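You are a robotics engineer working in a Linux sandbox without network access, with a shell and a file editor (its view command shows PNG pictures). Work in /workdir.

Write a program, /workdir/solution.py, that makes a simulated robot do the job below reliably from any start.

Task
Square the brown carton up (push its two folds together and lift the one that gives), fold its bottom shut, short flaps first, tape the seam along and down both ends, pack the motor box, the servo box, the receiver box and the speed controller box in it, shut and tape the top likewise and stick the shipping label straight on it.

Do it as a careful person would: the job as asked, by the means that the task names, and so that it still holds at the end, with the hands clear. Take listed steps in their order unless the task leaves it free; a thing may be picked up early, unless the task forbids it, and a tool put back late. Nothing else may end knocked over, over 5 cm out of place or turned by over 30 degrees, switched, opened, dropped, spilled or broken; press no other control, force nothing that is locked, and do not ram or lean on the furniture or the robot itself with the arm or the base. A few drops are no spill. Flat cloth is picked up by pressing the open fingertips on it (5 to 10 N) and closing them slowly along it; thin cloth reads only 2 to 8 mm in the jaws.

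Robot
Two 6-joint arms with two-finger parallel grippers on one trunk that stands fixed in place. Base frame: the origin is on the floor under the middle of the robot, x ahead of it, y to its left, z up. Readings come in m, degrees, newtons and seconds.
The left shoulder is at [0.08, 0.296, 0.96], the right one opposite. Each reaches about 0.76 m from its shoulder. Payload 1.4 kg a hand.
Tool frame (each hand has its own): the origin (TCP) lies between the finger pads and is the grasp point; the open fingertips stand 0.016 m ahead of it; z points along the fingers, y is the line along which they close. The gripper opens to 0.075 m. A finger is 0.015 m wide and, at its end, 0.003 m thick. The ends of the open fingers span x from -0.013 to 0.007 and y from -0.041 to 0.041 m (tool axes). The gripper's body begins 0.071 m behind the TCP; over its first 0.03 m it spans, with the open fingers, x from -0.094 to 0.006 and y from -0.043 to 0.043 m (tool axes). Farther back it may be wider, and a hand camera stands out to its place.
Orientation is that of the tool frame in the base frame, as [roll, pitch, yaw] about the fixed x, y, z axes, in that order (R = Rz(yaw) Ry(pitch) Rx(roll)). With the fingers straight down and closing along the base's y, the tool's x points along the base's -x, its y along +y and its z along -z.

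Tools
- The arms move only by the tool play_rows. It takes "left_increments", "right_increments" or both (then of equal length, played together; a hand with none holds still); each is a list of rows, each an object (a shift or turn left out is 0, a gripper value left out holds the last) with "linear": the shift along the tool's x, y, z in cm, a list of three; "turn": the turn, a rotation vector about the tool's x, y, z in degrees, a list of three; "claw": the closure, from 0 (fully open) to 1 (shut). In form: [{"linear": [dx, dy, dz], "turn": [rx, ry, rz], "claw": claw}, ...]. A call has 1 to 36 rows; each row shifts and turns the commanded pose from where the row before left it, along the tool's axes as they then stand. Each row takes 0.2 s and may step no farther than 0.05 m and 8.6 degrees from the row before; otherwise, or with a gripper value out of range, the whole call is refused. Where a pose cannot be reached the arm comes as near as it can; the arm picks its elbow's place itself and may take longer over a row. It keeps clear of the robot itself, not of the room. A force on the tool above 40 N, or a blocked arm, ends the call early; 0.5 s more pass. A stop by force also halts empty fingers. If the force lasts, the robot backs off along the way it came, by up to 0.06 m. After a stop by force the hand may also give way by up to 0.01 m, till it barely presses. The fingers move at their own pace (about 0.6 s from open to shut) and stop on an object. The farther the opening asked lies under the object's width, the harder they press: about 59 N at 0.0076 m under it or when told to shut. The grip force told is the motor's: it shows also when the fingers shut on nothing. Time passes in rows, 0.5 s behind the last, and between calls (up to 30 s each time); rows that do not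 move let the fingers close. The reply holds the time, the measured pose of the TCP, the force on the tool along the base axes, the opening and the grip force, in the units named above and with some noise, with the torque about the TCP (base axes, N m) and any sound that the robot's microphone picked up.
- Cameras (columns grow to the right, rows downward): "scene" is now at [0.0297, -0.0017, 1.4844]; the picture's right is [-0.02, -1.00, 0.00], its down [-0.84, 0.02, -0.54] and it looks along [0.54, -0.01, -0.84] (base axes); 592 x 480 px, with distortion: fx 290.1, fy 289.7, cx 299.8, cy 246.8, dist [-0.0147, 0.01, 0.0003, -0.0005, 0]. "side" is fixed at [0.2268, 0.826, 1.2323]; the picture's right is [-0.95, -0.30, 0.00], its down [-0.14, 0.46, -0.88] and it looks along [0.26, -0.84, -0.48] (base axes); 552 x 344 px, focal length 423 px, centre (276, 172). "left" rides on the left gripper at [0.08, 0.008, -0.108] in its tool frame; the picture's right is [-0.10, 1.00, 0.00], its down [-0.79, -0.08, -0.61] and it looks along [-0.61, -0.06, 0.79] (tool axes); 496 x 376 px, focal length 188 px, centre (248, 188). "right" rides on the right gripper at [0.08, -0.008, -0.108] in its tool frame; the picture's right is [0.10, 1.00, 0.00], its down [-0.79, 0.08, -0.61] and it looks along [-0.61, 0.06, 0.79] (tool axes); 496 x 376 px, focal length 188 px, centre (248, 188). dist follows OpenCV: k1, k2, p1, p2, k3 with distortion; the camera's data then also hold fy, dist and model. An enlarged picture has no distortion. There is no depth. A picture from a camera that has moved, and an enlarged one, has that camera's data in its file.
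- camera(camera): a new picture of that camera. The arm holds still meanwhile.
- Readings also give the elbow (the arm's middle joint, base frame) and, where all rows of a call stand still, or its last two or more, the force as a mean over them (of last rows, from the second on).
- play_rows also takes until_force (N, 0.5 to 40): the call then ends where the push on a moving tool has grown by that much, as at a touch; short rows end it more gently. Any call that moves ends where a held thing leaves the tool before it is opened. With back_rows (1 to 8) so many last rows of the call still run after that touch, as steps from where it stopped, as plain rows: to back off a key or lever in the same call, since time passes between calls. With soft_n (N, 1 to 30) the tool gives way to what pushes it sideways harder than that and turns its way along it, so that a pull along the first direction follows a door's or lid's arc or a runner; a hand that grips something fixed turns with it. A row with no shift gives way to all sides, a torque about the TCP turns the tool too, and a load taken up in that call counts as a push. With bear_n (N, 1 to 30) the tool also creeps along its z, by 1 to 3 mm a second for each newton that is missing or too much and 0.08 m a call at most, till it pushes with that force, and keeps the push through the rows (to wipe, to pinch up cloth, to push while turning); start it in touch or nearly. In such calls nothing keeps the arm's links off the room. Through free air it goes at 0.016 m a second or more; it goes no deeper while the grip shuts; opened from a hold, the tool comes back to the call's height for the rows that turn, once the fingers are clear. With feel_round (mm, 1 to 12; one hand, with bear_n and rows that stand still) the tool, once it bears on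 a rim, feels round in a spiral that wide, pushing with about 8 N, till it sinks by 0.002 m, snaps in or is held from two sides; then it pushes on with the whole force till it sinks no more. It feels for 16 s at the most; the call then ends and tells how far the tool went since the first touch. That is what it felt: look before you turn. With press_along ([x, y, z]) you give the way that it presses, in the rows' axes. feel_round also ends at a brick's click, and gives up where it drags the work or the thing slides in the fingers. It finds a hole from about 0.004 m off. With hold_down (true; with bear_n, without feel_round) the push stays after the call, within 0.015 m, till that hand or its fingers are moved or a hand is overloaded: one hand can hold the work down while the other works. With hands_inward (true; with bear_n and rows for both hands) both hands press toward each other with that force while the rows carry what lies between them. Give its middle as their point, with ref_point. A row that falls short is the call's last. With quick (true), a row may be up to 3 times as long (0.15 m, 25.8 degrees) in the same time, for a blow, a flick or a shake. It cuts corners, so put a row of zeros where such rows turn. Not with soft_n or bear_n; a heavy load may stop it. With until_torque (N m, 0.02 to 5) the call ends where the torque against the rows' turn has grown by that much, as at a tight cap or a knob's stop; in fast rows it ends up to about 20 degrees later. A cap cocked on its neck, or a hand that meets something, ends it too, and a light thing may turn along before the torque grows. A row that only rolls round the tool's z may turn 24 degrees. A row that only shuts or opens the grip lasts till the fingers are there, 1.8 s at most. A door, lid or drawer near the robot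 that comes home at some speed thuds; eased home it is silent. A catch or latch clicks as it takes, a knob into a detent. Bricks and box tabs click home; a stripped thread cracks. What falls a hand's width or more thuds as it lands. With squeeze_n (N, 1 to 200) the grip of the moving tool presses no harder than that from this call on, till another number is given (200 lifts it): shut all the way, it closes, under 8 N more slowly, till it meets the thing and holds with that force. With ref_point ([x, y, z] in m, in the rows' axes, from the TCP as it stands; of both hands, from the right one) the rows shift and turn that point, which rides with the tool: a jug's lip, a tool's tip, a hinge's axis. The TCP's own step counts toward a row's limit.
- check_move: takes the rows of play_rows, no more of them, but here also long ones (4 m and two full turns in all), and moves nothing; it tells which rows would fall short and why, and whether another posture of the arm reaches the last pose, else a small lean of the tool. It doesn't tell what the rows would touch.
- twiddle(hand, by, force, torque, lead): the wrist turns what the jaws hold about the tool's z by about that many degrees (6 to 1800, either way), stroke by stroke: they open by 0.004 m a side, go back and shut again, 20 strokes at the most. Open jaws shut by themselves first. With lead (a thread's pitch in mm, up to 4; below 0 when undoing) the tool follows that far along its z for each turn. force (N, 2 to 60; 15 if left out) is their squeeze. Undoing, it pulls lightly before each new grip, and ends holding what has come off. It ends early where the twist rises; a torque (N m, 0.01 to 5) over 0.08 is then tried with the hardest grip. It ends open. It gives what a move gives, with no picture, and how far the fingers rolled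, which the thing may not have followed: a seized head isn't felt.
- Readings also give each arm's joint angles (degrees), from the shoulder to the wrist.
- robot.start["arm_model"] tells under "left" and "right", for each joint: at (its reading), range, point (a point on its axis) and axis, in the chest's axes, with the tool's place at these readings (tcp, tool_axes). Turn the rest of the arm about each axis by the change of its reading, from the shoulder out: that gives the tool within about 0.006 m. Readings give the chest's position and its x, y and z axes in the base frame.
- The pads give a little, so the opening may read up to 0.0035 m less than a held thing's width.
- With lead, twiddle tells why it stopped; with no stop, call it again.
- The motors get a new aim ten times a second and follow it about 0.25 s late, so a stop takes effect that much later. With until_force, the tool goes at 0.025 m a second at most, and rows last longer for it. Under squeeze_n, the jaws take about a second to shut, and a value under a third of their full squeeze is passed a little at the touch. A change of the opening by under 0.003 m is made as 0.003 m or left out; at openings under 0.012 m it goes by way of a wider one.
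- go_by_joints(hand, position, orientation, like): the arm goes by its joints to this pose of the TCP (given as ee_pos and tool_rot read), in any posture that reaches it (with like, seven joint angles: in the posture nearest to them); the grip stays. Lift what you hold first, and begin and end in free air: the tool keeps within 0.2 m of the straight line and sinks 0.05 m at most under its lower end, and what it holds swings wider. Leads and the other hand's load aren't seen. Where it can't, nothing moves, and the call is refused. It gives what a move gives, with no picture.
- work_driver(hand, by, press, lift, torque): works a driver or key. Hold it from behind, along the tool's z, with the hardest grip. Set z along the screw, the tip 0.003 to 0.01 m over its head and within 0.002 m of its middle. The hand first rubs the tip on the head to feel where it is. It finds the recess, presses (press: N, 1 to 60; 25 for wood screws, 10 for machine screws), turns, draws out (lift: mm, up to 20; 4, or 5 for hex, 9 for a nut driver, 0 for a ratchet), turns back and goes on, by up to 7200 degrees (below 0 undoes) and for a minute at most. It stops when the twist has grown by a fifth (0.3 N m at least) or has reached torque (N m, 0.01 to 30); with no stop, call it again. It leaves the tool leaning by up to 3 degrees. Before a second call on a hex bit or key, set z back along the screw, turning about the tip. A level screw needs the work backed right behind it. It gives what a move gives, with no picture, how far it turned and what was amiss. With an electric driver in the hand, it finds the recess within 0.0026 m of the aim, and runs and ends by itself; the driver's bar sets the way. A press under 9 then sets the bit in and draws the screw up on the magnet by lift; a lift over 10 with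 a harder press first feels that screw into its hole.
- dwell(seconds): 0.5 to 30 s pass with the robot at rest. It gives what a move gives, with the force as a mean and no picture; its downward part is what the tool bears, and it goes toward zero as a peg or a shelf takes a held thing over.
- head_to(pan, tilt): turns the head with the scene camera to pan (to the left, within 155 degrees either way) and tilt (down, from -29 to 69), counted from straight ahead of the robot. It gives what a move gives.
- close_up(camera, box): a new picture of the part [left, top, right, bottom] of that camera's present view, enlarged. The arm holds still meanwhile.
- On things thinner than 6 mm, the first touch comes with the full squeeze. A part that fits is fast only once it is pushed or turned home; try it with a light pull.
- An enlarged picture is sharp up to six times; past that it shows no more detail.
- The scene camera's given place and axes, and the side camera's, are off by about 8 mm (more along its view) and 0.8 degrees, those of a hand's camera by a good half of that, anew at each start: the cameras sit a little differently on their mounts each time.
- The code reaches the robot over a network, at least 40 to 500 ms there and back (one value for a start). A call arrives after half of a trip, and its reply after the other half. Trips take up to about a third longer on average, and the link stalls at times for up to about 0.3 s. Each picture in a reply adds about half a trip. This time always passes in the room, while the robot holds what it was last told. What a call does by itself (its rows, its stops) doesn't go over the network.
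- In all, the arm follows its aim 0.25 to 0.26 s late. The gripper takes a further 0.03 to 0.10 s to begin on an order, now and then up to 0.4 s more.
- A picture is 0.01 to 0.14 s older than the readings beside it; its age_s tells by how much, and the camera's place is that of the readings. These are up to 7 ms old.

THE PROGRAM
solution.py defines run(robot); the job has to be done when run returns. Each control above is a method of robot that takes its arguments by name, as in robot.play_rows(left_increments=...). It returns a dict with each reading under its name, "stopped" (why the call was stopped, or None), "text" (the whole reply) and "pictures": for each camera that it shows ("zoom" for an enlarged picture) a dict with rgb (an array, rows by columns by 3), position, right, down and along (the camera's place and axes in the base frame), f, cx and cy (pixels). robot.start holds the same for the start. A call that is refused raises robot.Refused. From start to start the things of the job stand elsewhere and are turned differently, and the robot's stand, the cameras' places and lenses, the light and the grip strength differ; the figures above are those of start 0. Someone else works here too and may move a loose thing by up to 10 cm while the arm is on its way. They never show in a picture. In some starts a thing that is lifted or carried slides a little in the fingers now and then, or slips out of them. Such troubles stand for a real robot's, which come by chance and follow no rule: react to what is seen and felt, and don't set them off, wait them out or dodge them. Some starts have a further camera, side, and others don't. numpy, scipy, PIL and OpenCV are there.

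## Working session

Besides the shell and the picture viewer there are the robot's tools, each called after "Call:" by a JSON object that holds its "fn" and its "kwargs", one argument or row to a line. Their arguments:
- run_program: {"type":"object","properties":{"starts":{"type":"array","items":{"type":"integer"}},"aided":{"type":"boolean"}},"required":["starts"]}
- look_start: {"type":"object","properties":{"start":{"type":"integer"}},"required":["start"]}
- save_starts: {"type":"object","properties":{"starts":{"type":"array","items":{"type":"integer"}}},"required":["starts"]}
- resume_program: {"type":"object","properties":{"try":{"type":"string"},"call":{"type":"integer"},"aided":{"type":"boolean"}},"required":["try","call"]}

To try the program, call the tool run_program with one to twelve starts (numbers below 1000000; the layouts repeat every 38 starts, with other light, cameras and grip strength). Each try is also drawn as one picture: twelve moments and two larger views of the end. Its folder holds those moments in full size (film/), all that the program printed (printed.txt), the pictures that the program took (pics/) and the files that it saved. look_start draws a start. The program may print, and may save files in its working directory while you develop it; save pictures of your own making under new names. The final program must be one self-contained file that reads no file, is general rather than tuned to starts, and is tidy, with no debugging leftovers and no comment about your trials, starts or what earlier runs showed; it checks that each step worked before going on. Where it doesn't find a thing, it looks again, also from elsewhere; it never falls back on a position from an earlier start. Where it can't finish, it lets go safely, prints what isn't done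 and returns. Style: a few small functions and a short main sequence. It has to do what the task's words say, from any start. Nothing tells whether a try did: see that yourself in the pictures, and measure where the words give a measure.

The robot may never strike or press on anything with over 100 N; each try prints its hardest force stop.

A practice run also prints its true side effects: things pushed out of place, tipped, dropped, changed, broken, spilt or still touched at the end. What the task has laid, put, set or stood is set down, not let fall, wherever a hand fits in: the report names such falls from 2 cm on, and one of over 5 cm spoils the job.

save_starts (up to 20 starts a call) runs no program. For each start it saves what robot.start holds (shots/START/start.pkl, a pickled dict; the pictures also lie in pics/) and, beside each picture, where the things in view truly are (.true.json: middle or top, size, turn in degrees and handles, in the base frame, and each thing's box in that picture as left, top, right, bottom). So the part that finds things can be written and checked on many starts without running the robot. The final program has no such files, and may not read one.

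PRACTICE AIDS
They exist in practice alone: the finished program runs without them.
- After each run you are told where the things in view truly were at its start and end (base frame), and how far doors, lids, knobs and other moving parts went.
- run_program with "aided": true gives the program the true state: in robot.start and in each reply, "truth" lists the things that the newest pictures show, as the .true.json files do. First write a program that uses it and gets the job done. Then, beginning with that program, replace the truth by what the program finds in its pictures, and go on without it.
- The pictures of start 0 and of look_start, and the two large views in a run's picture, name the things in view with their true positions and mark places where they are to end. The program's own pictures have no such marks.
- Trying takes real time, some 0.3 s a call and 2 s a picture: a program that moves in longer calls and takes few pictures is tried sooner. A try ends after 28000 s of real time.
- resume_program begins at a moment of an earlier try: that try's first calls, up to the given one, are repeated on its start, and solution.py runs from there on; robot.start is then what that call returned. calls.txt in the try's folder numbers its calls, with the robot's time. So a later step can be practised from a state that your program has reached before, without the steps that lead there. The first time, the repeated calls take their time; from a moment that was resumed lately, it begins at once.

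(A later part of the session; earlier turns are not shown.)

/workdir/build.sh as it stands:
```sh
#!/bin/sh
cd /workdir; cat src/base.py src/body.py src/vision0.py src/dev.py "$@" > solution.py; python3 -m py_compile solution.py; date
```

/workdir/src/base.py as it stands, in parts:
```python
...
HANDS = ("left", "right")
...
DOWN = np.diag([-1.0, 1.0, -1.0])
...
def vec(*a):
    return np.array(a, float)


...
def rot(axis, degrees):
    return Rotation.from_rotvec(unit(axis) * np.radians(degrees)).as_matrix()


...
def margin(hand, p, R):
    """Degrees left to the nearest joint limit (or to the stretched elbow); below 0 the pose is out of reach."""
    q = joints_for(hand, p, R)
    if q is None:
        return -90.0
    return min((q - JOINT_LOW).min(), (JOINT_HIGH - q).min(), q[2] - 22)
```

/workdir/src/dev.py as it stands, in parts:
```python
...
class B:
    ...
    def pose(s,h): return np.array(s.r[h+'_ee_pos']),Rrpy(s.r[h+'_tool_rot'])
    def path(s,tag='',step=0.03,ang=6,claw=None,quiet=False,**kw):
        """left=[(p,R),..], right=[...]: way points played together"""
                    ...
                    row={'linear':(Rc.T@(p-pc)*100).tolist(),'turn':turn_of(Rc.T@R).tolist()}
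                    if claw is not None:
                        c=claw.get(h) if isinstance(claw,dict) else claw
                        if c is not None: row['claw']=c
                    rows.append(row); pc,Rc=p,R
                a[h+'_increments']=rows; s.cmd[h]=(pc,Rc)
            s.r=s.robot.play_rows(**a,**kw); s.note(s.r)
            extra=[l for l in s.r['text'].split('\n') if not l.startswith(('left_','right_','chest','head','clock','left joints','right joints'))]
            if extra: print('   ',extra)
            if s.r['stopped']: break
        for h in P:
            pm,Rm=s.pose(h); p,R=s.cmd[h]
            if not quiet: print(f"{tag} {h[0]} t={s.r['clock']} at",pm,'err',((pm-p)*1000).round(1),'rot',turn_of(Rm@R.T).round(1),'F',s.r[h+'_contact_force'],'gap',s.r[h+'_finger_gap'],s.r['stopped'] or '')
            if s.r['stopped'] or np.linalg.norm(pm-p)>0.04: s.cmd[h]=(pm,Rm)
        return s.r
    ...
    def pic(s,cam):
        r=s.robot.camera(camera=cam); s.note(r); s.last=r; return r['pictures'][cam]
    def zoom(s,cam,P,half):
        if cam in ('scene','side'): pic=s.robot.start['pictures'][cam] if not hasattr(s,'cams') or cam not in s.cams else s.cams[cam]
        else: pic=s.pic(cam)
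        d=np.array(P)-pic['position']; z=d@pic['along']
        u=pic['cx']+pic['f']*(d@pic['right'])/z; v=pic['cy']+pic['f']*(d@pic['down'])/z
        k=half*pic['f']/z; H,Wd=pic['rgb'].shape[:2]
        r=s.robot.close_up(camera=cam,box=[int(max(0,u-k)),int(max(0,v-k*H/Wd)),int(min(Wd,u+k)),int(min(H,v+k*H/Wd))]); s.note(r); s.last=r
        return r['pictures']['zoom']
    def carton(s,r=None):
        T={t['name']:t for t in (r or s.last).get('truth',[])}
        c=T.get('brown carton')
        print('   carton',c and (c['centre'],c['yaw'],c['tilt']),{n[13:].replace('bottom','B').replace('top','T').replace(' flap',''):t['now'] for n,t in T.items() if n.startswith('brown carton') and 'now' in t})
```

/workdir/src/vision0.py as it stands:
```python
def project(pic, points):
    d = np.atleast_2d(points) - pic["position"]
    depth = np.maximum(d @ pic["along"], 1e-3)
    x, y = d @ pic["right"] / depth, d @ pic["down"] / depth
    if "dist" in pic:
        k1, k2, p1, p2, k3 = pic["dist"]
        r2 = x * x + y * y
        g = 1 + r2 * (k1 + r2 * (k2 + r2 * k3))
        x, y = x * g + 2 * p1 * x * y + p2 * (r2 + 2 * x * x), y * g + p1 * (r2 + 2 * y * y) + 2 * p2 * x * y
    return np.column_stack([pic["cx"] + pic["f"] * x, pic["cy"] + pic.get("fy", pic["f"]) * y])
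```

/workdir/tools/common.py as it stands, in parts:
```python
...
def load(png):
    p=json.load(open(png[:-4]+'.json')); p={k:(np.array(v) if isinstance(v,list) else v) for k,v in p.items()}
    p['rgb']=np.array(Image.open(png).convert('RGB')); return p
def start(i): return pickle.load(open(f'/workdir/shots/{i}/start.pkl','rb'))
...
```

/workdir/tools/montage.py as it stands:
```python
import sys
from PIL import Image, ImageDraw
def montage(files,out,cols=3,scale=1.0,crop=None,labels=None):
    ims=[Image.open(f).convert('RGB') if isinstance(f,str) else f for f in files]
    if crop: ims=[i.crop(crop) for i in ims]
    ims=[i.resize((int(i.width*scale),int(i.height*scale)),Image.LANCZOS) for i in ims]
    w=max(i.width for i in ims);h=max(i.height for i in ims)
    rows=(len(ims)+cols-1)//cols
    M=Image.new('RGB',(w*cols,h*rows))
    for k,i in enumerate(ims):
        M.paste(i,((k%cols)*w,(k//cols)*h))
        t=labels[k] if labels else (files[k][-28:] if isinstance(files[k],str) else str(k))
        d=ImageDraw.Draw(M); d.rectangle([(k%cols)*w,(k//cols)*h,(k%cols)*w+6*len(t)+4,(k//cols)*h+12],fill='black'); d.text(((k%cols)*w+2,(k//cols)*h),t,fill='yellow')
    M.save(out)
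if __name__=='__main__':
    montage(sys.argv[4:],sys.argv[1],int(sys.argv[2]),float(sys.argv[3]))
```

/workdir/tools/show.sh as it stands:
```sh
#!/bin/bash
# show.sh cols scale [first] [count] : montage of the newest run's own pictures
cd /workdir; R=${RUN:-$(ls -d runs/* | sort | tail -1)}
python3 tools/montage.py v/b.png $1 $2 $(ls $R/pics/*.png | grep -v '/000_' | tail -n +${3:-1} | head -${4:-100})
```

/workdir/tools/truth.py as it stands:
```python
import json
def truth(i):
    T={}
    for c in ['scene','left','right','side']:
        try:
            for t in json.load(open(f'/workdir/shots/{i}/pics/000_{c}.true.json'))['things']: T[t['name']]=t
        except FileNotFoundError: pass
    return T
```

```bash
cd /workdir; head -16 runs/008_start15/printed.txt | cut -c1-200; tools/show.sh 4 0.85
```

```text
over l t=3.5 at [0.3538 0.2596 0.749 ] err [ 0.4  1.4 -0.8] rot [0.2 0.2 0.2] F [0.4, -0.3, 3.0] gap 0.0 
over r t=3.5 at [ 0.3273 -0.1588  0.7505] err [-0.6 -1.4  0.3] rot [-0.2 -0.2 -0.2] F [-3.0, 0.4, 3.6] gap 0.0 
down l t=5.2 at [0.3532 0.2581 0.7358] err [-0.2 -0.1  5. ] rot [-1.   0.7  0.5] F [-6.4, 7.2, 17.7] gap 0.0 
down r t=5.2 at [ 0.3276 -0.1575  0.7318] err [-0.3 -0.1  0.6] rot [-0.2 -0.2 -0.1] F [0.1, -1.1, 5.1] gap 0.0 
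    ['stops so far: 1, the hardest at 48 N', 'stopped in row 5 (left hand): the force on the tool passed its limit at 48 N (the readings are from after the stop); the commanded pose is now the measure
in l t=6.9 at [0.351  0.2545 0.7373] err [-1.4 11.2  6.5] rot [-0.6  1.6  1.7] F [-2.1, -0.2, 3.1] gap 0.0 stopped in row 5 (left hand): the force on the tool passed its limit at 48 N (the readings ar
in r t=6.9 at [ 0.329  -0.1433  0.7319] err [ -0.7 -10.9   0.7] rot [ 0.2 -0.3  0.1] F [0.0, 1.3, -0.8] gap 0.0 stopped in row 5 (left hand): the force on the tool passed its limit at 48 N (the readin
   carton ([0.373, 0.127, 0.722], -94.0, 0) {'right wall': 2.0, 'left wall': 2.0, 'right B': -0.0, 'left B': 0.0, 'back wall': 178.0, 'back B': 0.0, 'front B': 0.0, 'right T': -0.0, 'left T': 0.0}
    ['stops so far: 1, the hardest at 48 N']
lift r t=11.0 at [ 0.3306 -0.1234  0.7534] err [ -0.4 -10.3 -10.4] rot [-3.8 -0.  -0.8] F [-0.7, -7.5, -2.9] gap 0.0 
   carton ([0.373, 0.139, 0.726], -94.0, 3) {'left wall': 2.0, 'right wall': 2.0, 'left B': 0.0, 'right B': -0.0, 'back wall': 178.0, 'front B': 0.0, 'back B': 0.0, 'right T': -0.0, 'left T': 0.0}
    ['stops so far: 1, the hardest at 48 N']
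arc r t=14.1 at [ 0.3306 -0.0899  0.8161] err [ -4.7 -37.3 -26.6] rot [-11.6   1.2  -2.9] F [-1.9, -29.8, 11.6] gap 0.0 
   carton ([0.373, 0.144, 0.723], -94.0, 1) {'left wall': 33.6, 'right wall': 33.6, 'left B': 0.0, 'right B': -0.0, 'back wall': 146.4, 'front B': 0.1, 'back B': 0.0, 'left T': 0.0, 'right T': -0.0}
    ['stops so far: 2, the hardest at 48 N', 'stopped in row 3 (right hand): the force on the tool passed its limit at 47 N (the readings are from after the stop); the commanded pose is now the measur
arc r t=15.9 at [ 0.3269 -0.0959  0.8154] err [ -12.9 -108.1  -44.8] rot [-13.8   2.1  -3.1] F [0.2, -3.4, 3.4] gap 0.0 stopped in row 3 (right hand): the force on the tool passed its limit at 47 N (t
```

View /workdir/v/b.png

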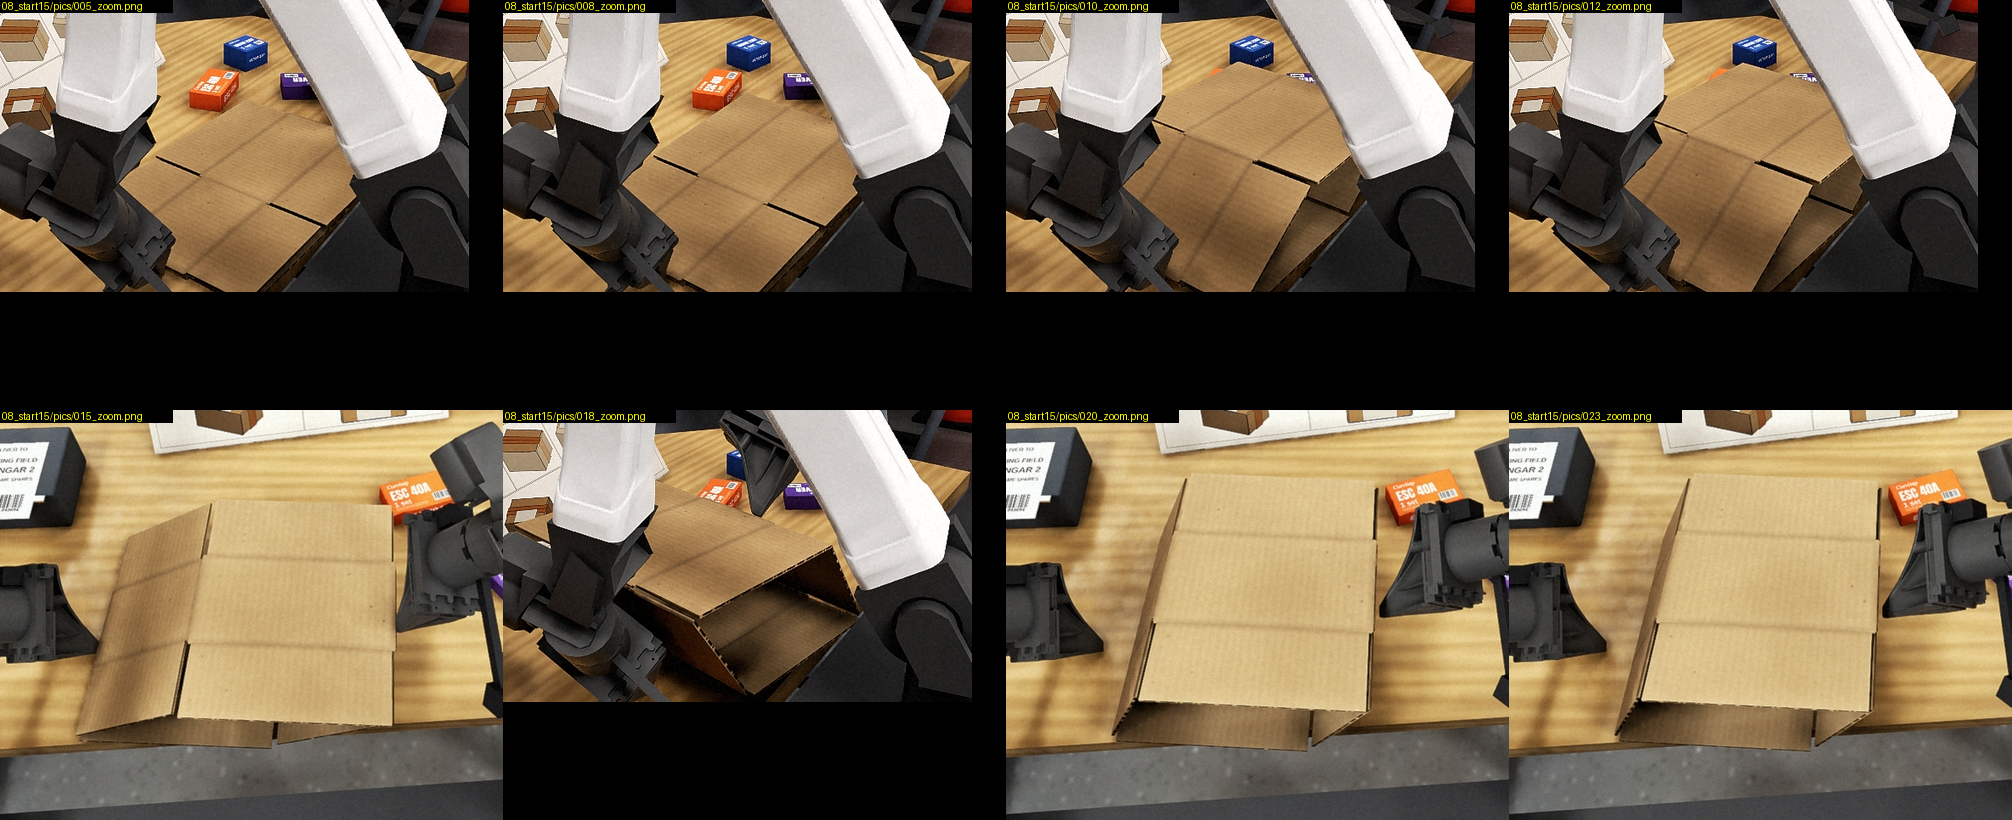

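```bash
cd /workdir; python3 - <<'E'
exec(open('tools/common.py').read())
def gview(pic,z,c,yaw,res=0.0005):
    u=np.arange(0.18,-0.18,-res); v=np.arange(0.09,-0.09,-res)
    G=np.stack(np.meshgrid(u,v,[0],indexing='ij'),-1).reshape(-1,3)@rot(Z,yaw).T+vec(c[0],c[1],z)
    uv=project(pic,G).reshape(len(u),len(v),2).astype(np.float32)-0.5
    im=Image.fromarray(cv2.remap(pic['rgb'],uv[...,0],uv[...,1],cv2.INTER_CUBIC)); d=ImageDraw.Draw(im)
    for t in np.arange(-0.15,0.18,0.05): d.line([(0,(0.18-t)/res),(360,(0.18-t)/res)],fill='cyan'); d.text((0,(0.18-t)/res),f'{t:.2f}',fill='blue')
    for t in (-0.05,0,0.05): d.line([((0.09-t)/res,0),((0.09-t)/res,720)],fill='cyan')
    return im
p=load('runs/003_start1/pics/002_zoom.png'); q=load('runs/004_start1/pics/027_zoom.png')
montage([gview(p,z,(0.561,0.572),22) for z in (0.775,0.762,0.722)]+[gview(q,z,(0.561,0.572),22) for z in (0.775,0.722)],'v/a.png',5,1.1)
for i in range(38):
    t=truth(i).get('red tape gun')
    if t: print(i,t['centre'],t['yaw'],(vec(*t['handles'][0])-t['centre'])@rot(Z,t['yaw']))
E
```

```text
1 [0.561, 0.572, 0.749] 22.0 [-0.0933 -0.0173  0.    ]
7 [0.527, 0.456, 0.749] 16.0 [-0.0933 -0.0169  0.    ]
10 [0.459, 0.484, 0.749] 10.0 [-0.0934 -0.017   0.    ]
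13 [0.514, 0.502, 0.749] 13.0 [-0.0935 -0.0184  0.    ]
14 [0.48, 0.601, 0.749] 23.0 [-0.0934 -0.0179  0.    ]
17 [0.518, 0.459, 0.749] -8.0 [-0.0934 -0.0182  0.    ]
22 [0.571, 0.482, 0.749] 8.0 [-0.0943 -0.017   0.    ]
26 [0.509, 0.484, 0.749] 10.0 [-0.0934 -0.017   0.    ]
32 [0.559, 0.484, 0.749] 10.0 [-0.0934 -0.017   0.    ]
```

View /workdir/v/a.png

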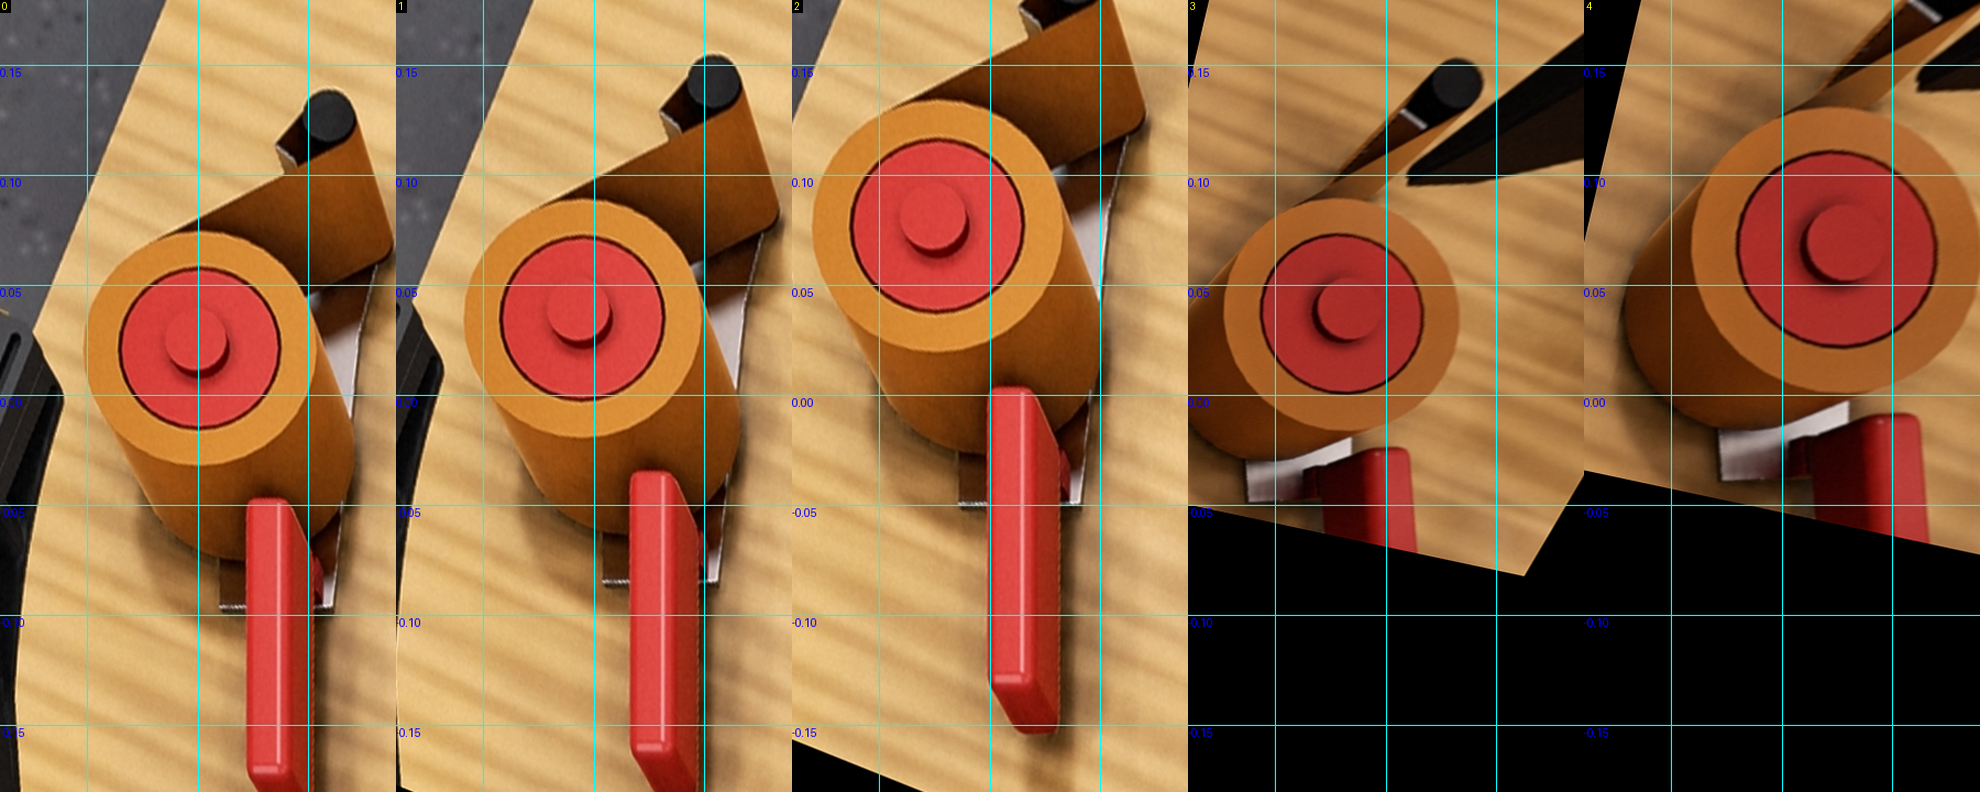

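```bash
cd /workdir; cat > tools/k1.py <<'E'
exec(open('/workdir/tools/common.py').read())
def gun_axes(s,al):
    up=np.cos(np.radians(al))*Z+np.sin(np.radians(al))*s
    g1=-up; g3=np.cross(Z,s); return np.column_stack([g1,np.cross(g3,g1),g3])
def tool(roller,G,ga,u=-0.22):
    return roller+G@vec(u,0.033,0), G@rot(Y,-ga)@DOWN
for ga in (0,20,40,55):
  for top in (0.825,0.90):
    print('gamma',ga,'top',top)
    for c in [(0.32,0.0),(0.32,0.1),(0.40,0.0),(0.40,0.1),(0.48,0.0),(0.48,0.1)]:
        row=[]
        for sa in range(-30,151,15):
            s=rot(Z,sa)@X; m=99
            for d,dz,al in [(-0.13,-0.05,-15),(-0.117,0.012,-15),(0,0.012,10),(0.117,0.012,45),(0.117,-0.05,55),(0.125,-0.05,20)]:
                m=min(m,margin('left',*tool(vec(*c,top+dz)+d*s,gun_axes(s,al),ga)))
            row.append(f'{m:4.0f}')
        print('  ',c,*row)
print('              ',*[f'{a:4d}' for a in range(-30,151,15)])
E
python3 tools/k1.py
```

```text
gamma 0 top 0.825
   (0.32, 0.0) -178  -56  -52  -52  -52  -52  -52  -52  -95  -90 -185 -172 -158
   (0.32, 0.1) -179 -190 -107 -132  -52  -52  -52  -52 -117 -120 -209 -190 -176
   (0.4, 0.0) -166  -90  -52  -52  -52  -52  -52  -52  -52  -55 -182 -171 -157
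   (0.4, 0.1) -166 -176  -53  -56  -52  -52  -52  -52  -52  -88 -100 -189 -175
   (0.48, 0.0) -153  -90  -90  -90  -52  -52  -52  -52  -52  -90  -90 -166 -153
   (0.48, 0.1) -153 -164  -90  -90  -52  -52  -52  -52  -52  -52  -52 -181 -170
gamma 0 top 0.9
   (0.32, 0.0) -159  -52  -52  -52  -52  -52  -52  -52  -52  -52 -168 -158 -147
   (0.32, 0.1) -159 -163  -52  -52  -52  -52  -52  -52  -52  -56 -178 -171 -161
   (0.4, 0.0) -151  -90  -52  -52  -52  -52  -52  -52  -52  -52 -166 -158 -147
   (0.4, 0.1) -151 -158  -52  -52  -52  -52  -52  -52  -52  -52  -52 -170 -161
   (0.48, 0.0) -141  -90  -90  -90  -52  -52  -52  -52  -52  -90  -90 -154 -143
   (0.48, 0.1) -141 -150  -90  -90  -52  -52  -52  -52  -52  -52  -52 -165 -157
gamma 20 top 0.825
   (0.32, 0.0)  -90  -90  -90  -54  -61  -56  -47  -38  -90  -90  -90  -90  -90
   (0.32, 0.1)  -90  -90  -90  -53  -61  -61  -60  -50  -38  -63  -90  -90  -90
   (0.4, 0.0)  -90  -90  -90  -90  -60  -62  -54  -42  -31  -90  -90  -90  -90
   (0.4, 0.1)  -90  -90  -90  -90  -51  -61  -58  -50  -40  -81  -90  -90  -90
   (0.48, 0.0)  -90  -90  -90  -90  -57  -58  -61  -51  -90  -90  -90  -90  -90
   (0.48, 0.1)  -90  -90  -90  -90  -90  -59  -60  -56  -44  -31  -90  -90  -90
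gamma 20 top 0.9
   (0.32, 0.0)  -90  -90  -90  -54  -61  -56  -47  -38  -90  -90  -90  -90  -90
   (0.32, 0.1)  -90  -90  -90  -90  -61  -61  -60  -50  -38  -90  -90  -90  -90
   (0.4, 0.0)  -90  -90  -90  -90  -60  -62  -54  -42  -90  -90  -90  -90  -90
   (0.4, 0.1)  -90  -90  -90  -90  -51  -61  -58  -50  -40  -90  -90  -90  -90
   (0.48, 0.0)  -90  -90  -90  -90  -90  -58  -61  -51  -90  -90  -90  -90  -90
   (0.48, 0.1)  -90  -90  -90  -90  -90  -59  -60  -56  -44  -90  -90  -90  -90
gamma 40 top 0.825
   (0.32, 0.0)  -90  -90  -90  -90  -55  -53  -60  -43  -90  -90  -90  -90  -90
   (0.32, 0.1)  -90  -90  -90  -90  -48  -56  -49  -60  -56  -90  -90  -90  -90
   (0.4, 0.0)  -90  -90  -90  -90  -90  -60  -60  -45  -90  -90  -90  -90  -90
   (0.4, 0.1)  -90  -90  -90  -90  -90  -53  -57  -62  -48  -90  -90  -90  -90
   (0.48, 0.0)  -90  -90  -90  -90  -90  -90  -62  -48  -90  -90  -90  -90  -90
   (0.48, 0.1)  -90  -90  -90  -90  -90  -90  -61  -60  -46  -90  -90  -90  -90
gamma 40 top 0.9
   (0.32, 0.0)  -90  -90  -90  -90  -55  -53  -60  -90  -90  -90  -90  -90  -90
   (0.32, 0.1)  -90  -90  -90  -90  -90  -56  -49  -60  -56  -90  -90  -90  -90
   (0.4, 0.0)  -90  -90  -90  -90  -90  -60  -60  -90  -90  -90  -90  -90  -90
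   (0.4, 0.1)  -90  -90  -90  -90  -90  -90  -57  -62  -90  -90  -90  -90  -90
   (0.48, 0.0)  -90  -90  -90  -90  -90  -90  -62  -90  -90  -90  -90  -90  -90
   (0.48, 0.1)  -90  -90  -90  -90  -90  -90  -61  -60  -90  -90  -90  -90  -90
gamma 55 top 0.825
   (0.32, 0.0)  -90  -90  -90  -90  -90  -56  -58  -90  -90  -90  -90  -90  -90
   (0.32, 0.1)  -90  -90  -90  -90  -90  -51  -52  -50  -53  -90  -90  -90  -90
   (0.4, 0.0)  -90  -90  -90  -90  -90  -90  -55  -90  -90  -90  -90  -90  -90
   (0.4, 0.1)  -90  -90  -90  -90  -90  -90  -60  -54  -90  -90  -90  -90  -90
   (0.48, 0.0)  -90  -90  -90  -90  -90  -90  -53  -90  -90  -90  -90  -90  -90
   (0.48, 0.1)  -90  -90  -90  -90  -90  -90  -90  -55  -90  -90  -90  -90  -90
gamma 55 top 0.9
   (0.32, 0.0)  -90  -90  -90  -90  -90  -56  -90  -90  -90  -90  -90  -90  -90
   (0.32, 0.1)  -90  -90  -90  -90  -90  -51  -52  -50  -90  -90  -90  -90  -90
   (0.4, 0.0)  -90  -90  -90  -90  -90  -90  -90  -90  -90  -90  -90  -90  -90
   (0.4, 0.1)  -90  -90  -90  -90  -90  -90  -60  -54  -90  -90  -90  -90  -90
   (0.48, 0.0)  -90  -90  -90  -90  -90  -90  -90  -90  -90  -90  -90  -90  -90
   (0.48, 0.1)  -90  -90  -90  -90  -90  -90  -90  -90  -90  -90  -90  -90  -90
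                -30  -15    0   15   30   45   60   75   90  105  120  135  150
```

```bash
cd /workdir; python3 - <<'E'
s=open('src/dev.py').read()
s=s.replace("""        if cam in ('scene','side'): pic=s.robot.start['pictures'][cam] if not hasattr(s,'cams') or cam not in s.cams else s.cams[cam]
""","""        if cam in ('scene','side'):
            if cam not in s.cams: s.cams[cam]=s.robot.start['pictures'].get(cam) or s.pic(cam)
            pic=s.cams[cam]
""").replace("s.T={};","s.T={}; s.cams={};")
s=s.replace("""if extra: print('   ',extra)""","""extra=[e[:110] for e in extra if not e.startswith(('stops so far','hardest press'))]
            if extra: print('   ',extra)""").replace("s.r['stopped'] or '')","'STOP' if s.r['stopped'] else '')")
s=s.replace("""for n,t in T.items() if n.startswith('brown carton') and 'now' in t})""","""for n,t in sorted(T.items()) if n.startswith('brown carton') and 'now' in t and abs(t['now'])>0.5 and n[13:]!='back wall'})""")
s+='''
    def sync(s,*hs):
        for h in hs or HANDS: s.cmd[h]=s.pose(h)
def tip(p,R): return (np.array(p,float)-0.016*R[:,2]+0.003*R[:,0],R)
def tip_of(pose): return pose[0]+0.016*pose[1][:,2]-0.003*pose[1][:,0]
def sind(a): return np.sin(np.radians(a))
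def cosd(a): return np.cos(np.radians(a))
'''
open('src/dev.py','w').write(s)
E
cat > exp/e2.py <<'E'
def run(robot):
    b=B(robot)
    I=b.T['brown carton inside']; a=rot(Z,I['yaw'])@X; bb=np.cross(Z,a)
    C=vec(*I['top'][:2],0.72)+0.045*bb
    RL=rot(bb,-35)@rot(Z,I['yaw']+90)@DOWN; RR=rot(bb,45)@rot(Z,I['yaw']+90)@DOWN
    fl=C-0.105*a-0.01*bb; hr=C+0.105*a-0.01*bb
    def see(c='scene'):
        b.zoom(c,C+0.03*a+0.05*Z,0.28); b.carton()
    b.path('over',left=[tip(fl-0.02*a+0.08*Z,RL),tip(fl-0.02*a+0.015*Z,RL)],right=[tip(hr+0.17*a+0.08*Z,RR),tip(hr+0.17*a+0.015*Z,RR)],claw=1)
    b.path('down',left=[tip(fl-0.02*a-0.003*Z,RL)],right=[tip(hr+0.17*a-0.003*Z,RR)],step=0.005)
    zl=tip_of(b.pose('left'))[2]-0.72+0.002; zr=tip_of(b.pose('right'))[2]-0.72+0.002; print(zl,zr)
    b.path('up',left=[tip(fl-0.02*a+(zl+.002)*Z,RL)],right=[tip(hr+0.17*a+(zr+.002)*Z,RR)],step=0.005)
    b.path('in',left=[tip(fl+0.005*a+zl*Z,RL)],right=[tip(hr+0.14*a+zr*Z,RR)],step=0.005)
    b.zoom('right',tip_of(b.pose('right')),0.05); b.carton()
    def arc(t,r): return tip(hr+r*(cosd(t)*a+sind(t)*Z)+zr*Z,RR)
    b.path('lift',right=[arc(3,0.14),arc(8,0.14),arc(15,0.14)],step=0.004)
    b.zoom('right',tip_of(b.pose('right')),0.05); b.carton()
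    b.path('arc',right=[arc(t,0.14) for t in range(20,61,5)],step=0.012)
    b.zoom('right',tip_of(b.pose('right')),0.05); b.carton()
    RR=rot(Z,15)@rot(Y,-15)@RR
    b.path('arc',right=[arc(t,0.14) for t in range(65,91,5)],step=0.012)
    b.zoom('right',tip_of(b.pose('right')),0.05); b.carton()
    b.path('arc',right=[arc(t,0.138) for t in range(95,116,5)],step=0.012)
    see()
    b.path('back',right=[arc(t,0.14) for t in range(110,44,-5)]+[arc(45,0.19)],step=0.012)
    see()
E
./build.sh exp/e2.py
```

```text
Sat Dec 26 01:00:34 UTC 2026
```

Call:
{"fn": "run_program", "kwargs": {
  "starts": [15],
  "aided": true
}}

```text
start 15: the program ran to its end; ended at 35 s after 19 calls; force stops 1, the hardest at 47 N; side effects: none; picture: runs/009_start15/film.png
truly, at the start (base frame, m): brown carton middle [0.373, 0.127, 0.722], turned -94.0 degrees; motor box middle [0.569, -0.27, 0.739], turned -101.0 degrees; brown carton inside top [0.328, 0.13, 0.798], turned -94.0 degrees; servo box middle [0.447, -0.374, 0.735], turned 75.0 degrees; receiver box middle [0.429, -0.224, 0.732], turned 34.0 degrees; speed controller box middle [0.54, -0.132, 0.734], turned -75.0 degrees; shipping label middle [0.555, 0.377, 0.795], turned -91.0 degrees; brown carton left wall middle [0.375, 0.157, 0.728], turned to 2.0 degrees (shut 90.0, open 0.0); brown carton left bottom flap middle [0.29, 0.162, 0.728], turned to 0.0 degrees (shut 90.0, open 0.0); brown carton front bottom flap middle [0.284, 0.133, 0.722], turned to 0.0 degrees (shut 90.0, open 0.0); brown carton left top flap middle [0.46, 0.152, 0.728], turned to 0.0 degrees (shut 90.0, open 0.0); brown carton front top flap middle [0.462, 0.122, 0.722], turned to 0.0 degrees (shut 90.0,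 open 0.0); brown carton back wall middle [0.364, -0.022, 0.731], turned to 178.0 degrees (shut 90.0, open 0.0); brown carton back bottom flap middle [0.275, -0.017, 0.731], turned to 0.0 degrees (shut 90.0, open 0.0); brown carton back top flap middle [0.452, -0.028, 0.731], turned to 0.0 degrees (shut 90.0, open 0.0); brown carton right wall middle [0.362, -0.053, 0.724], turned to 2.0 degrees (shut 90.0, open 0.0)
truly, at the end (base frame, m): brown carton middle [0.376, 0.154, 0.722], turned -93.0 degrees; motor box middle [0.569, -0.27, 0.739], turned -101.0 degrees; brown carton inside top [0.332, 0.157, 0.798], turned -93.0 degrees; servo box middle [0.447, -0.374, 0.735], turned 75.0 degrees; receiver box middle [0.429, -0.224, 0.732], turned 34.0 degrees; speed controller box middle [0.54, -0.132, 0.734], turned -75.0 degrees; shipping label middle [0.555, 0.377, 0.795], turned -91.0 degrees; brown carton left wall middle [0.378, 0.184, 0.728], turned to 2.0 degrees (shut 90.0, open 0.0); brown carton left bottom flap middle [0.293, 0.189, 0.728], turned to 0.0 degrees (shut 90.0, open 0.0); brown carton left top flap middle [0.463, 0.18, 0.728], turned to 0.2 degrees (shut 90.0, open 0.0); brown carton front bottom flap middle [0.287, 0.159, 0.722], turned to 0.3 degrees (shut 90.0, open 0.0); brown carton front top flap middle [0.465, 0.15, 0.722], turned to 0.2 degrees (shut 90.0, open 0.0); brown carton right wall middle [0.366, -0.026, 0.724], turned to 2.0 degrees (shut 90.0, open 0.0); brown carton right bottom flap middle [0.282, -0.021, 0.724], turned to 0.0 degrees (shut 90.0, open 0.0); brown carton back wall middle [0.368, 0.005, 0.731], turned to 178.0 degrees (shut 90.0, open 0.0); brown carton back bottom flap middle [0.279, 0.01, 0.731], turned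 to 0.4 degrees (shut 90.0, open 0.0)
truly, parts that move: brown carton left wall turns from 90 (shut) to 0 (open) degrees: 2 at the start, 2 to 2 on the way, 2 at the end; brown carton left bottom flap turns from 90 (shut) to 0 (open) degrees: 0 at the start, -0.1 to 0 on the way, 0 at the end; brown carton front bottom flap turns from 90 (shut) to 0 (open) degrees: 0 at the start, 0 to 0.5 on the way, 0.3 at the end; brown carton left top flap turns from 90 (shut) to 0 (open) degrees: 0 at the start, 0 to 0.2 on the way, 0.2 at the end; brown carton front top flap turns from 90 (shut) to 0 (open) degrees: 0 at the start, 0 to 0.4 on the way, 0.2 at the end; brown carton back wall turns from 90 (shut) to 0 (open) degrees: 178 at the start, 178 to 178 on the way, 178 at the end; brown carton back bottom flap turns from 90 (shut) to 0 (open) degrees: 0 at the start, 0 to 0.4 on the way, 0.4 at the end; brown carton back top flap turns from 90 (shut) to 0 (open) degrees: 0 at the start, 0 to 0.4 on the way, 0.4 at the end
over l t=3.7 at [0.3698 0.2627 0.7478] err [ 0.5  1.1 -0.3] rot [ 0.3 -0.  -0.2] F [-3.7, -1.0, 3.2] gap 0.0 
over r t=3.7 at [ 0.3387 -0.1587  0.7469] err [-1.2 -0.9  0.6] rot [-0.3  0.2 -0.2] F [-2.2, 0.3, 3.4] gap 0.0 
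down l t=5.4 at [0.3693 0.2622 0.7372] err [0.  0.6 7.1] rot [-0.4  0.4  0.2] F [-0.6, 4.2, 14.1] gap 0.0 
down r t=5.4 at [ 0.3384 -0.1573  0.7313] err [-1.5  0.5  3. ] rot [ 0.2  0.5 -0.1] F [-2.4, -0.5, 5.0] gap 0.0 
0.0061373293128795785 0.002000102319072881
up l t=6.8 at [0.3694 0.2621 0.7407] err [ 0.1  0.5 -0.5] rot [-0.2  0.1  0. ] F [1.5, 0.7, -1.8] gap 0.0 
up r t=6.8 at [ 0.34   -0.1572  0.7351] err [ 0.1  0.6 -0.2] rot [ 0.3  0.1 -0.1] F [2.5, 0.0, -4.3] gap 0.0 
in l t=9.1 at [0.3669 0.2419 0.7381] err [-0.6  5.2 -1.1] rot [ 1.   0.  -0.3] F [3.6, 7.4, 3.0] gap 0.0 
in r t=9.1 at [ 0.3405 -0.1338  0.7316] err [-1.5 -5.9 -1.7] rot [-1.1  0.6 -0.4] F [-0.6, -10.3, 5.1] gap 0.0 
   carton ([0.374, 0.129, 0.722], -94.0, 0) {'left wall': 2.0, 'right wall': 2.0}
lift r t=13.1 at [ 0.3401 -0.1318  0.7631] err [-2.3 -8.6 -6.4] rot [-2.8  0.1  0.1] F [1.0, -5.8, -2.1] gap 0.0 
   carton ([0.373, 0.129, 0.731], -94.0, 4) {'left wall': 2.0, 'right wall': 2.0}
arc r t=18.4 at [ 0.3285 -0.1063  0.8211] err [-18.4 -48.2 -33.5] rot [-15.7   2.7  -0.2] F [-3.5, -28.3, 2.9] gap 0.0 
   carton ([0.37, 0.14, 0.747], -96.0, 13) {'left wall': 2.0, 'right wall': 2.0}
    ['stopped in row 5 (right hand): the force on the tool passed its limit at 47 N (the readings are from after the']
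arc r t=21.2 at [ 0.3473 -0.0999  0.8314] err [  -4.8 -110.3  -40.5] rot [-15.8   6.5 -13.6] F [1.6, 0.3, 0.6] gap 0.0 STOP
   carton ([0.376, 0.154, 0.722], -93.0, 0) {'left wall': 2.0, 'right wall': 2.0}
arc r t=26.9 at [0.3571 0.0772 0.8778] err [ 0.9  8.6 20.8] rot [ 4.2 -0.6  0.6] F [2.2, 0.7, -2.4] gap 0.0 
   carton ([0.376, 0.154, 0.722], -93.0, 0) {'left wall': 2.0, 'right wall': 2.0}
back r t=34.8 at [ 0.3464 -0.113   0.87  ] err [ 3.7 10.6  3.7] rot [ 4.1 -0.6  0.3] F [-0.1, 0.9, -3.2] gap 0.0 
   carton ([0.376, 0.154, 0.722], -93.0, 0) {'left wall': 2.0, 'right wall': 2.0}
```

```bash
cd /workdir; R=runs/009_start15; python3 tools/montage.py v/b.png 3 1 $(ls $R/pics/*zoom.png | head -3) $R/film/03* $R/film/04* $R/film/06*
```

```text
(no output)
```

View /workdir/v/b.png

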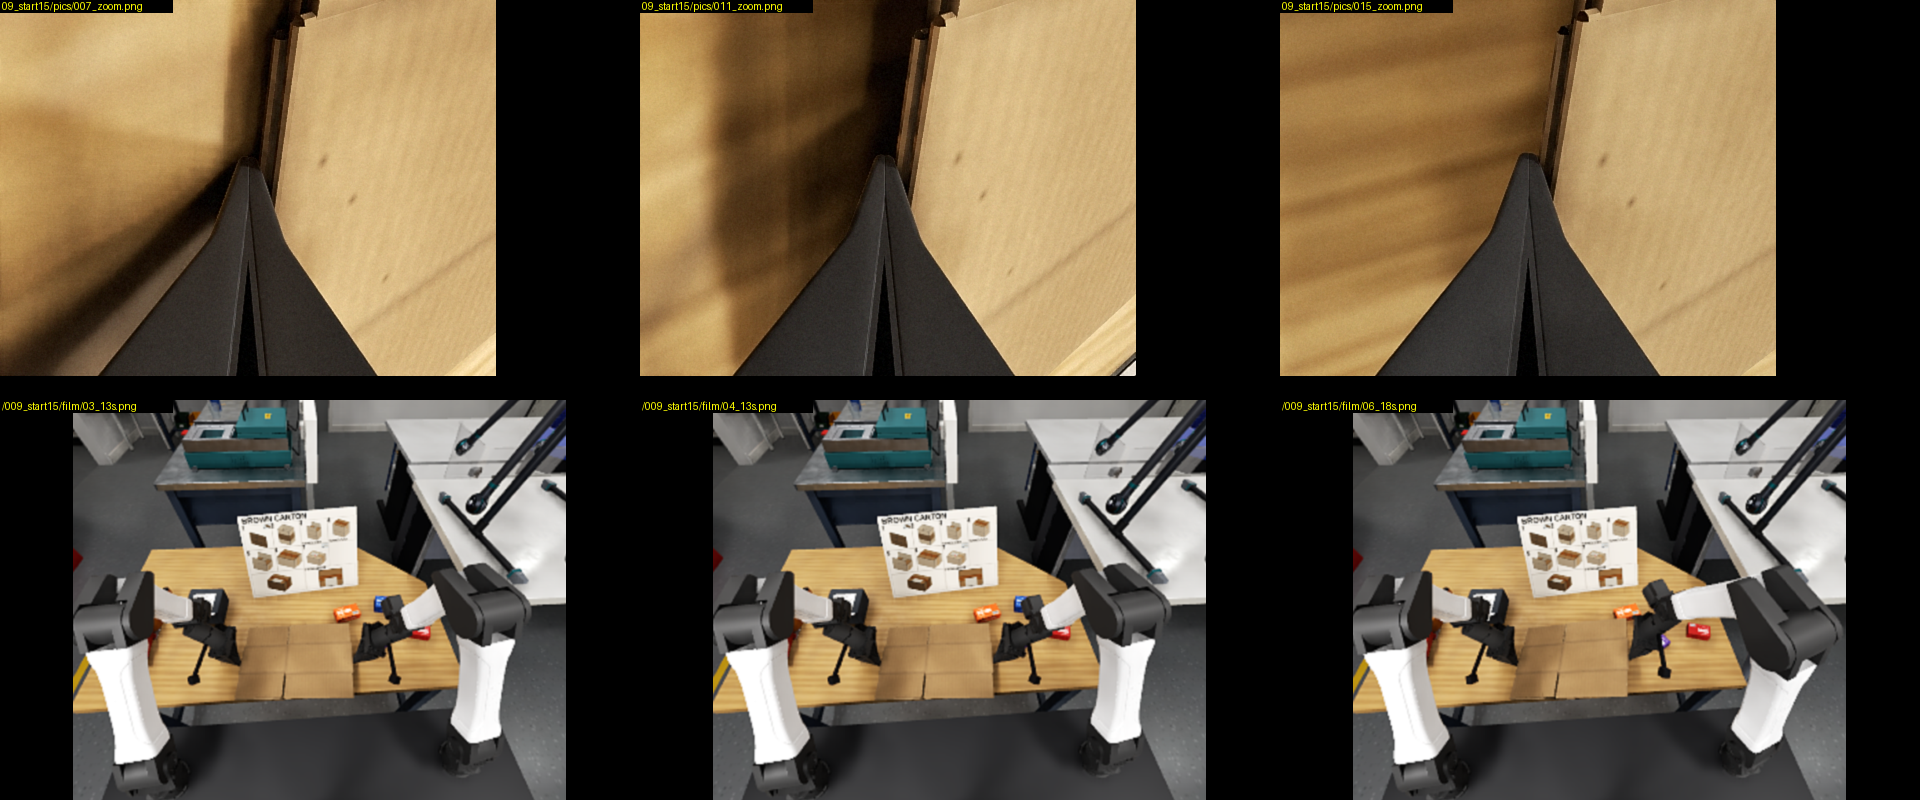

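```bash
cd /workdir; cat > exp/e2.py <<'E'
def run(robot):
    b=B(robot)
    def see(c='scene'):
        b.zoom(c,vec(0.37,0.08,0.75),0.28); b.carton()
    def geom():
        I=b.T['brown carton inside']; a=rot(Z,I['yaw'])@X; bb=np.cross(Z,a)
        C=vec(*I['top'][:2],0.72)+0.045*bb
        return a,bb,C-0.105*a,C+0.105*a,I['yaw']
    first=True
    for tl,tr,dl,dr in [(30,45,0,0.0045),(30,45,0,0.002),(30,45,0,0.007),(10,10,0,0.0),(10,10,0,0.007),(30,45,0.002,0.0045)]:
        a,bb,fl,hr,yaw=geom()
        RL=rot(bb,-tl)@rot(Z,yaw+90)@DOWN; RR=rot(bb,tr)@rot(Z,yaw+90)@DOWN
        print('trial',tl,tr,dl,dr)
        b.path('over',left=[tip(fl-0.015*a+0.03*Z,RL),tip(fl-0.015*a+0.01*Z,RL),tip(fl-0.015*a-0.001*Z,RL)],right=[tip(hr+0.17*a+0.03*Z,RR),tip(hr+0.17*a+0.01*Z,RR),tip(hr+0.17*a-0.004*Z,RR)],claw=1,quiet=True,step=0.03 if first else 0.01)
        first=False
        zl,zr=[tip_of(b.pose(h))[2]-0.72+0.00013*b.r[h+'_contact_force'][2] for h in HANDS]; print('table',zl,zr,[b.r[h+'_contact_force'][2] for h in HANDS])
        zl+=dl+0.0005; zr+=dr+0.001
        b.path('in',left=[tip(fl-0.015*a+zl*Z,RL),tip(fl+zl*Z,RL),tip(fl+0.015*a+zl*Z,RL)],right=[tip(hr+0.17*a+zr*Z,RR),tip(hr+0.15*a+zr*Z,RR),tip(hr+0.135*a+zr*Z,RR)],step=0.005)
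        b.path('lift',right=[tip(hr+0.135*a+(zr+0.03)*Z,RR)],step=0.005)
        b.zoom('right',tip_of(b.pose('right')),0.05); see()
        b.path('down',right=[tip(hr+0.145*a+(zr+0.003)*Z,RR),tip(hr+0.17*a+(zr+0.003)*Z,RR)],left=[b.cmd['left'],tip(fl-0.015*a+(zl+0.003)*Z,RL)],step=0.01,quiet=True)
        see(); b.sync()
E
./build.sh exp/e2.py
```

```text
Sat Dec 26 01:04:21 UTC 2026
```

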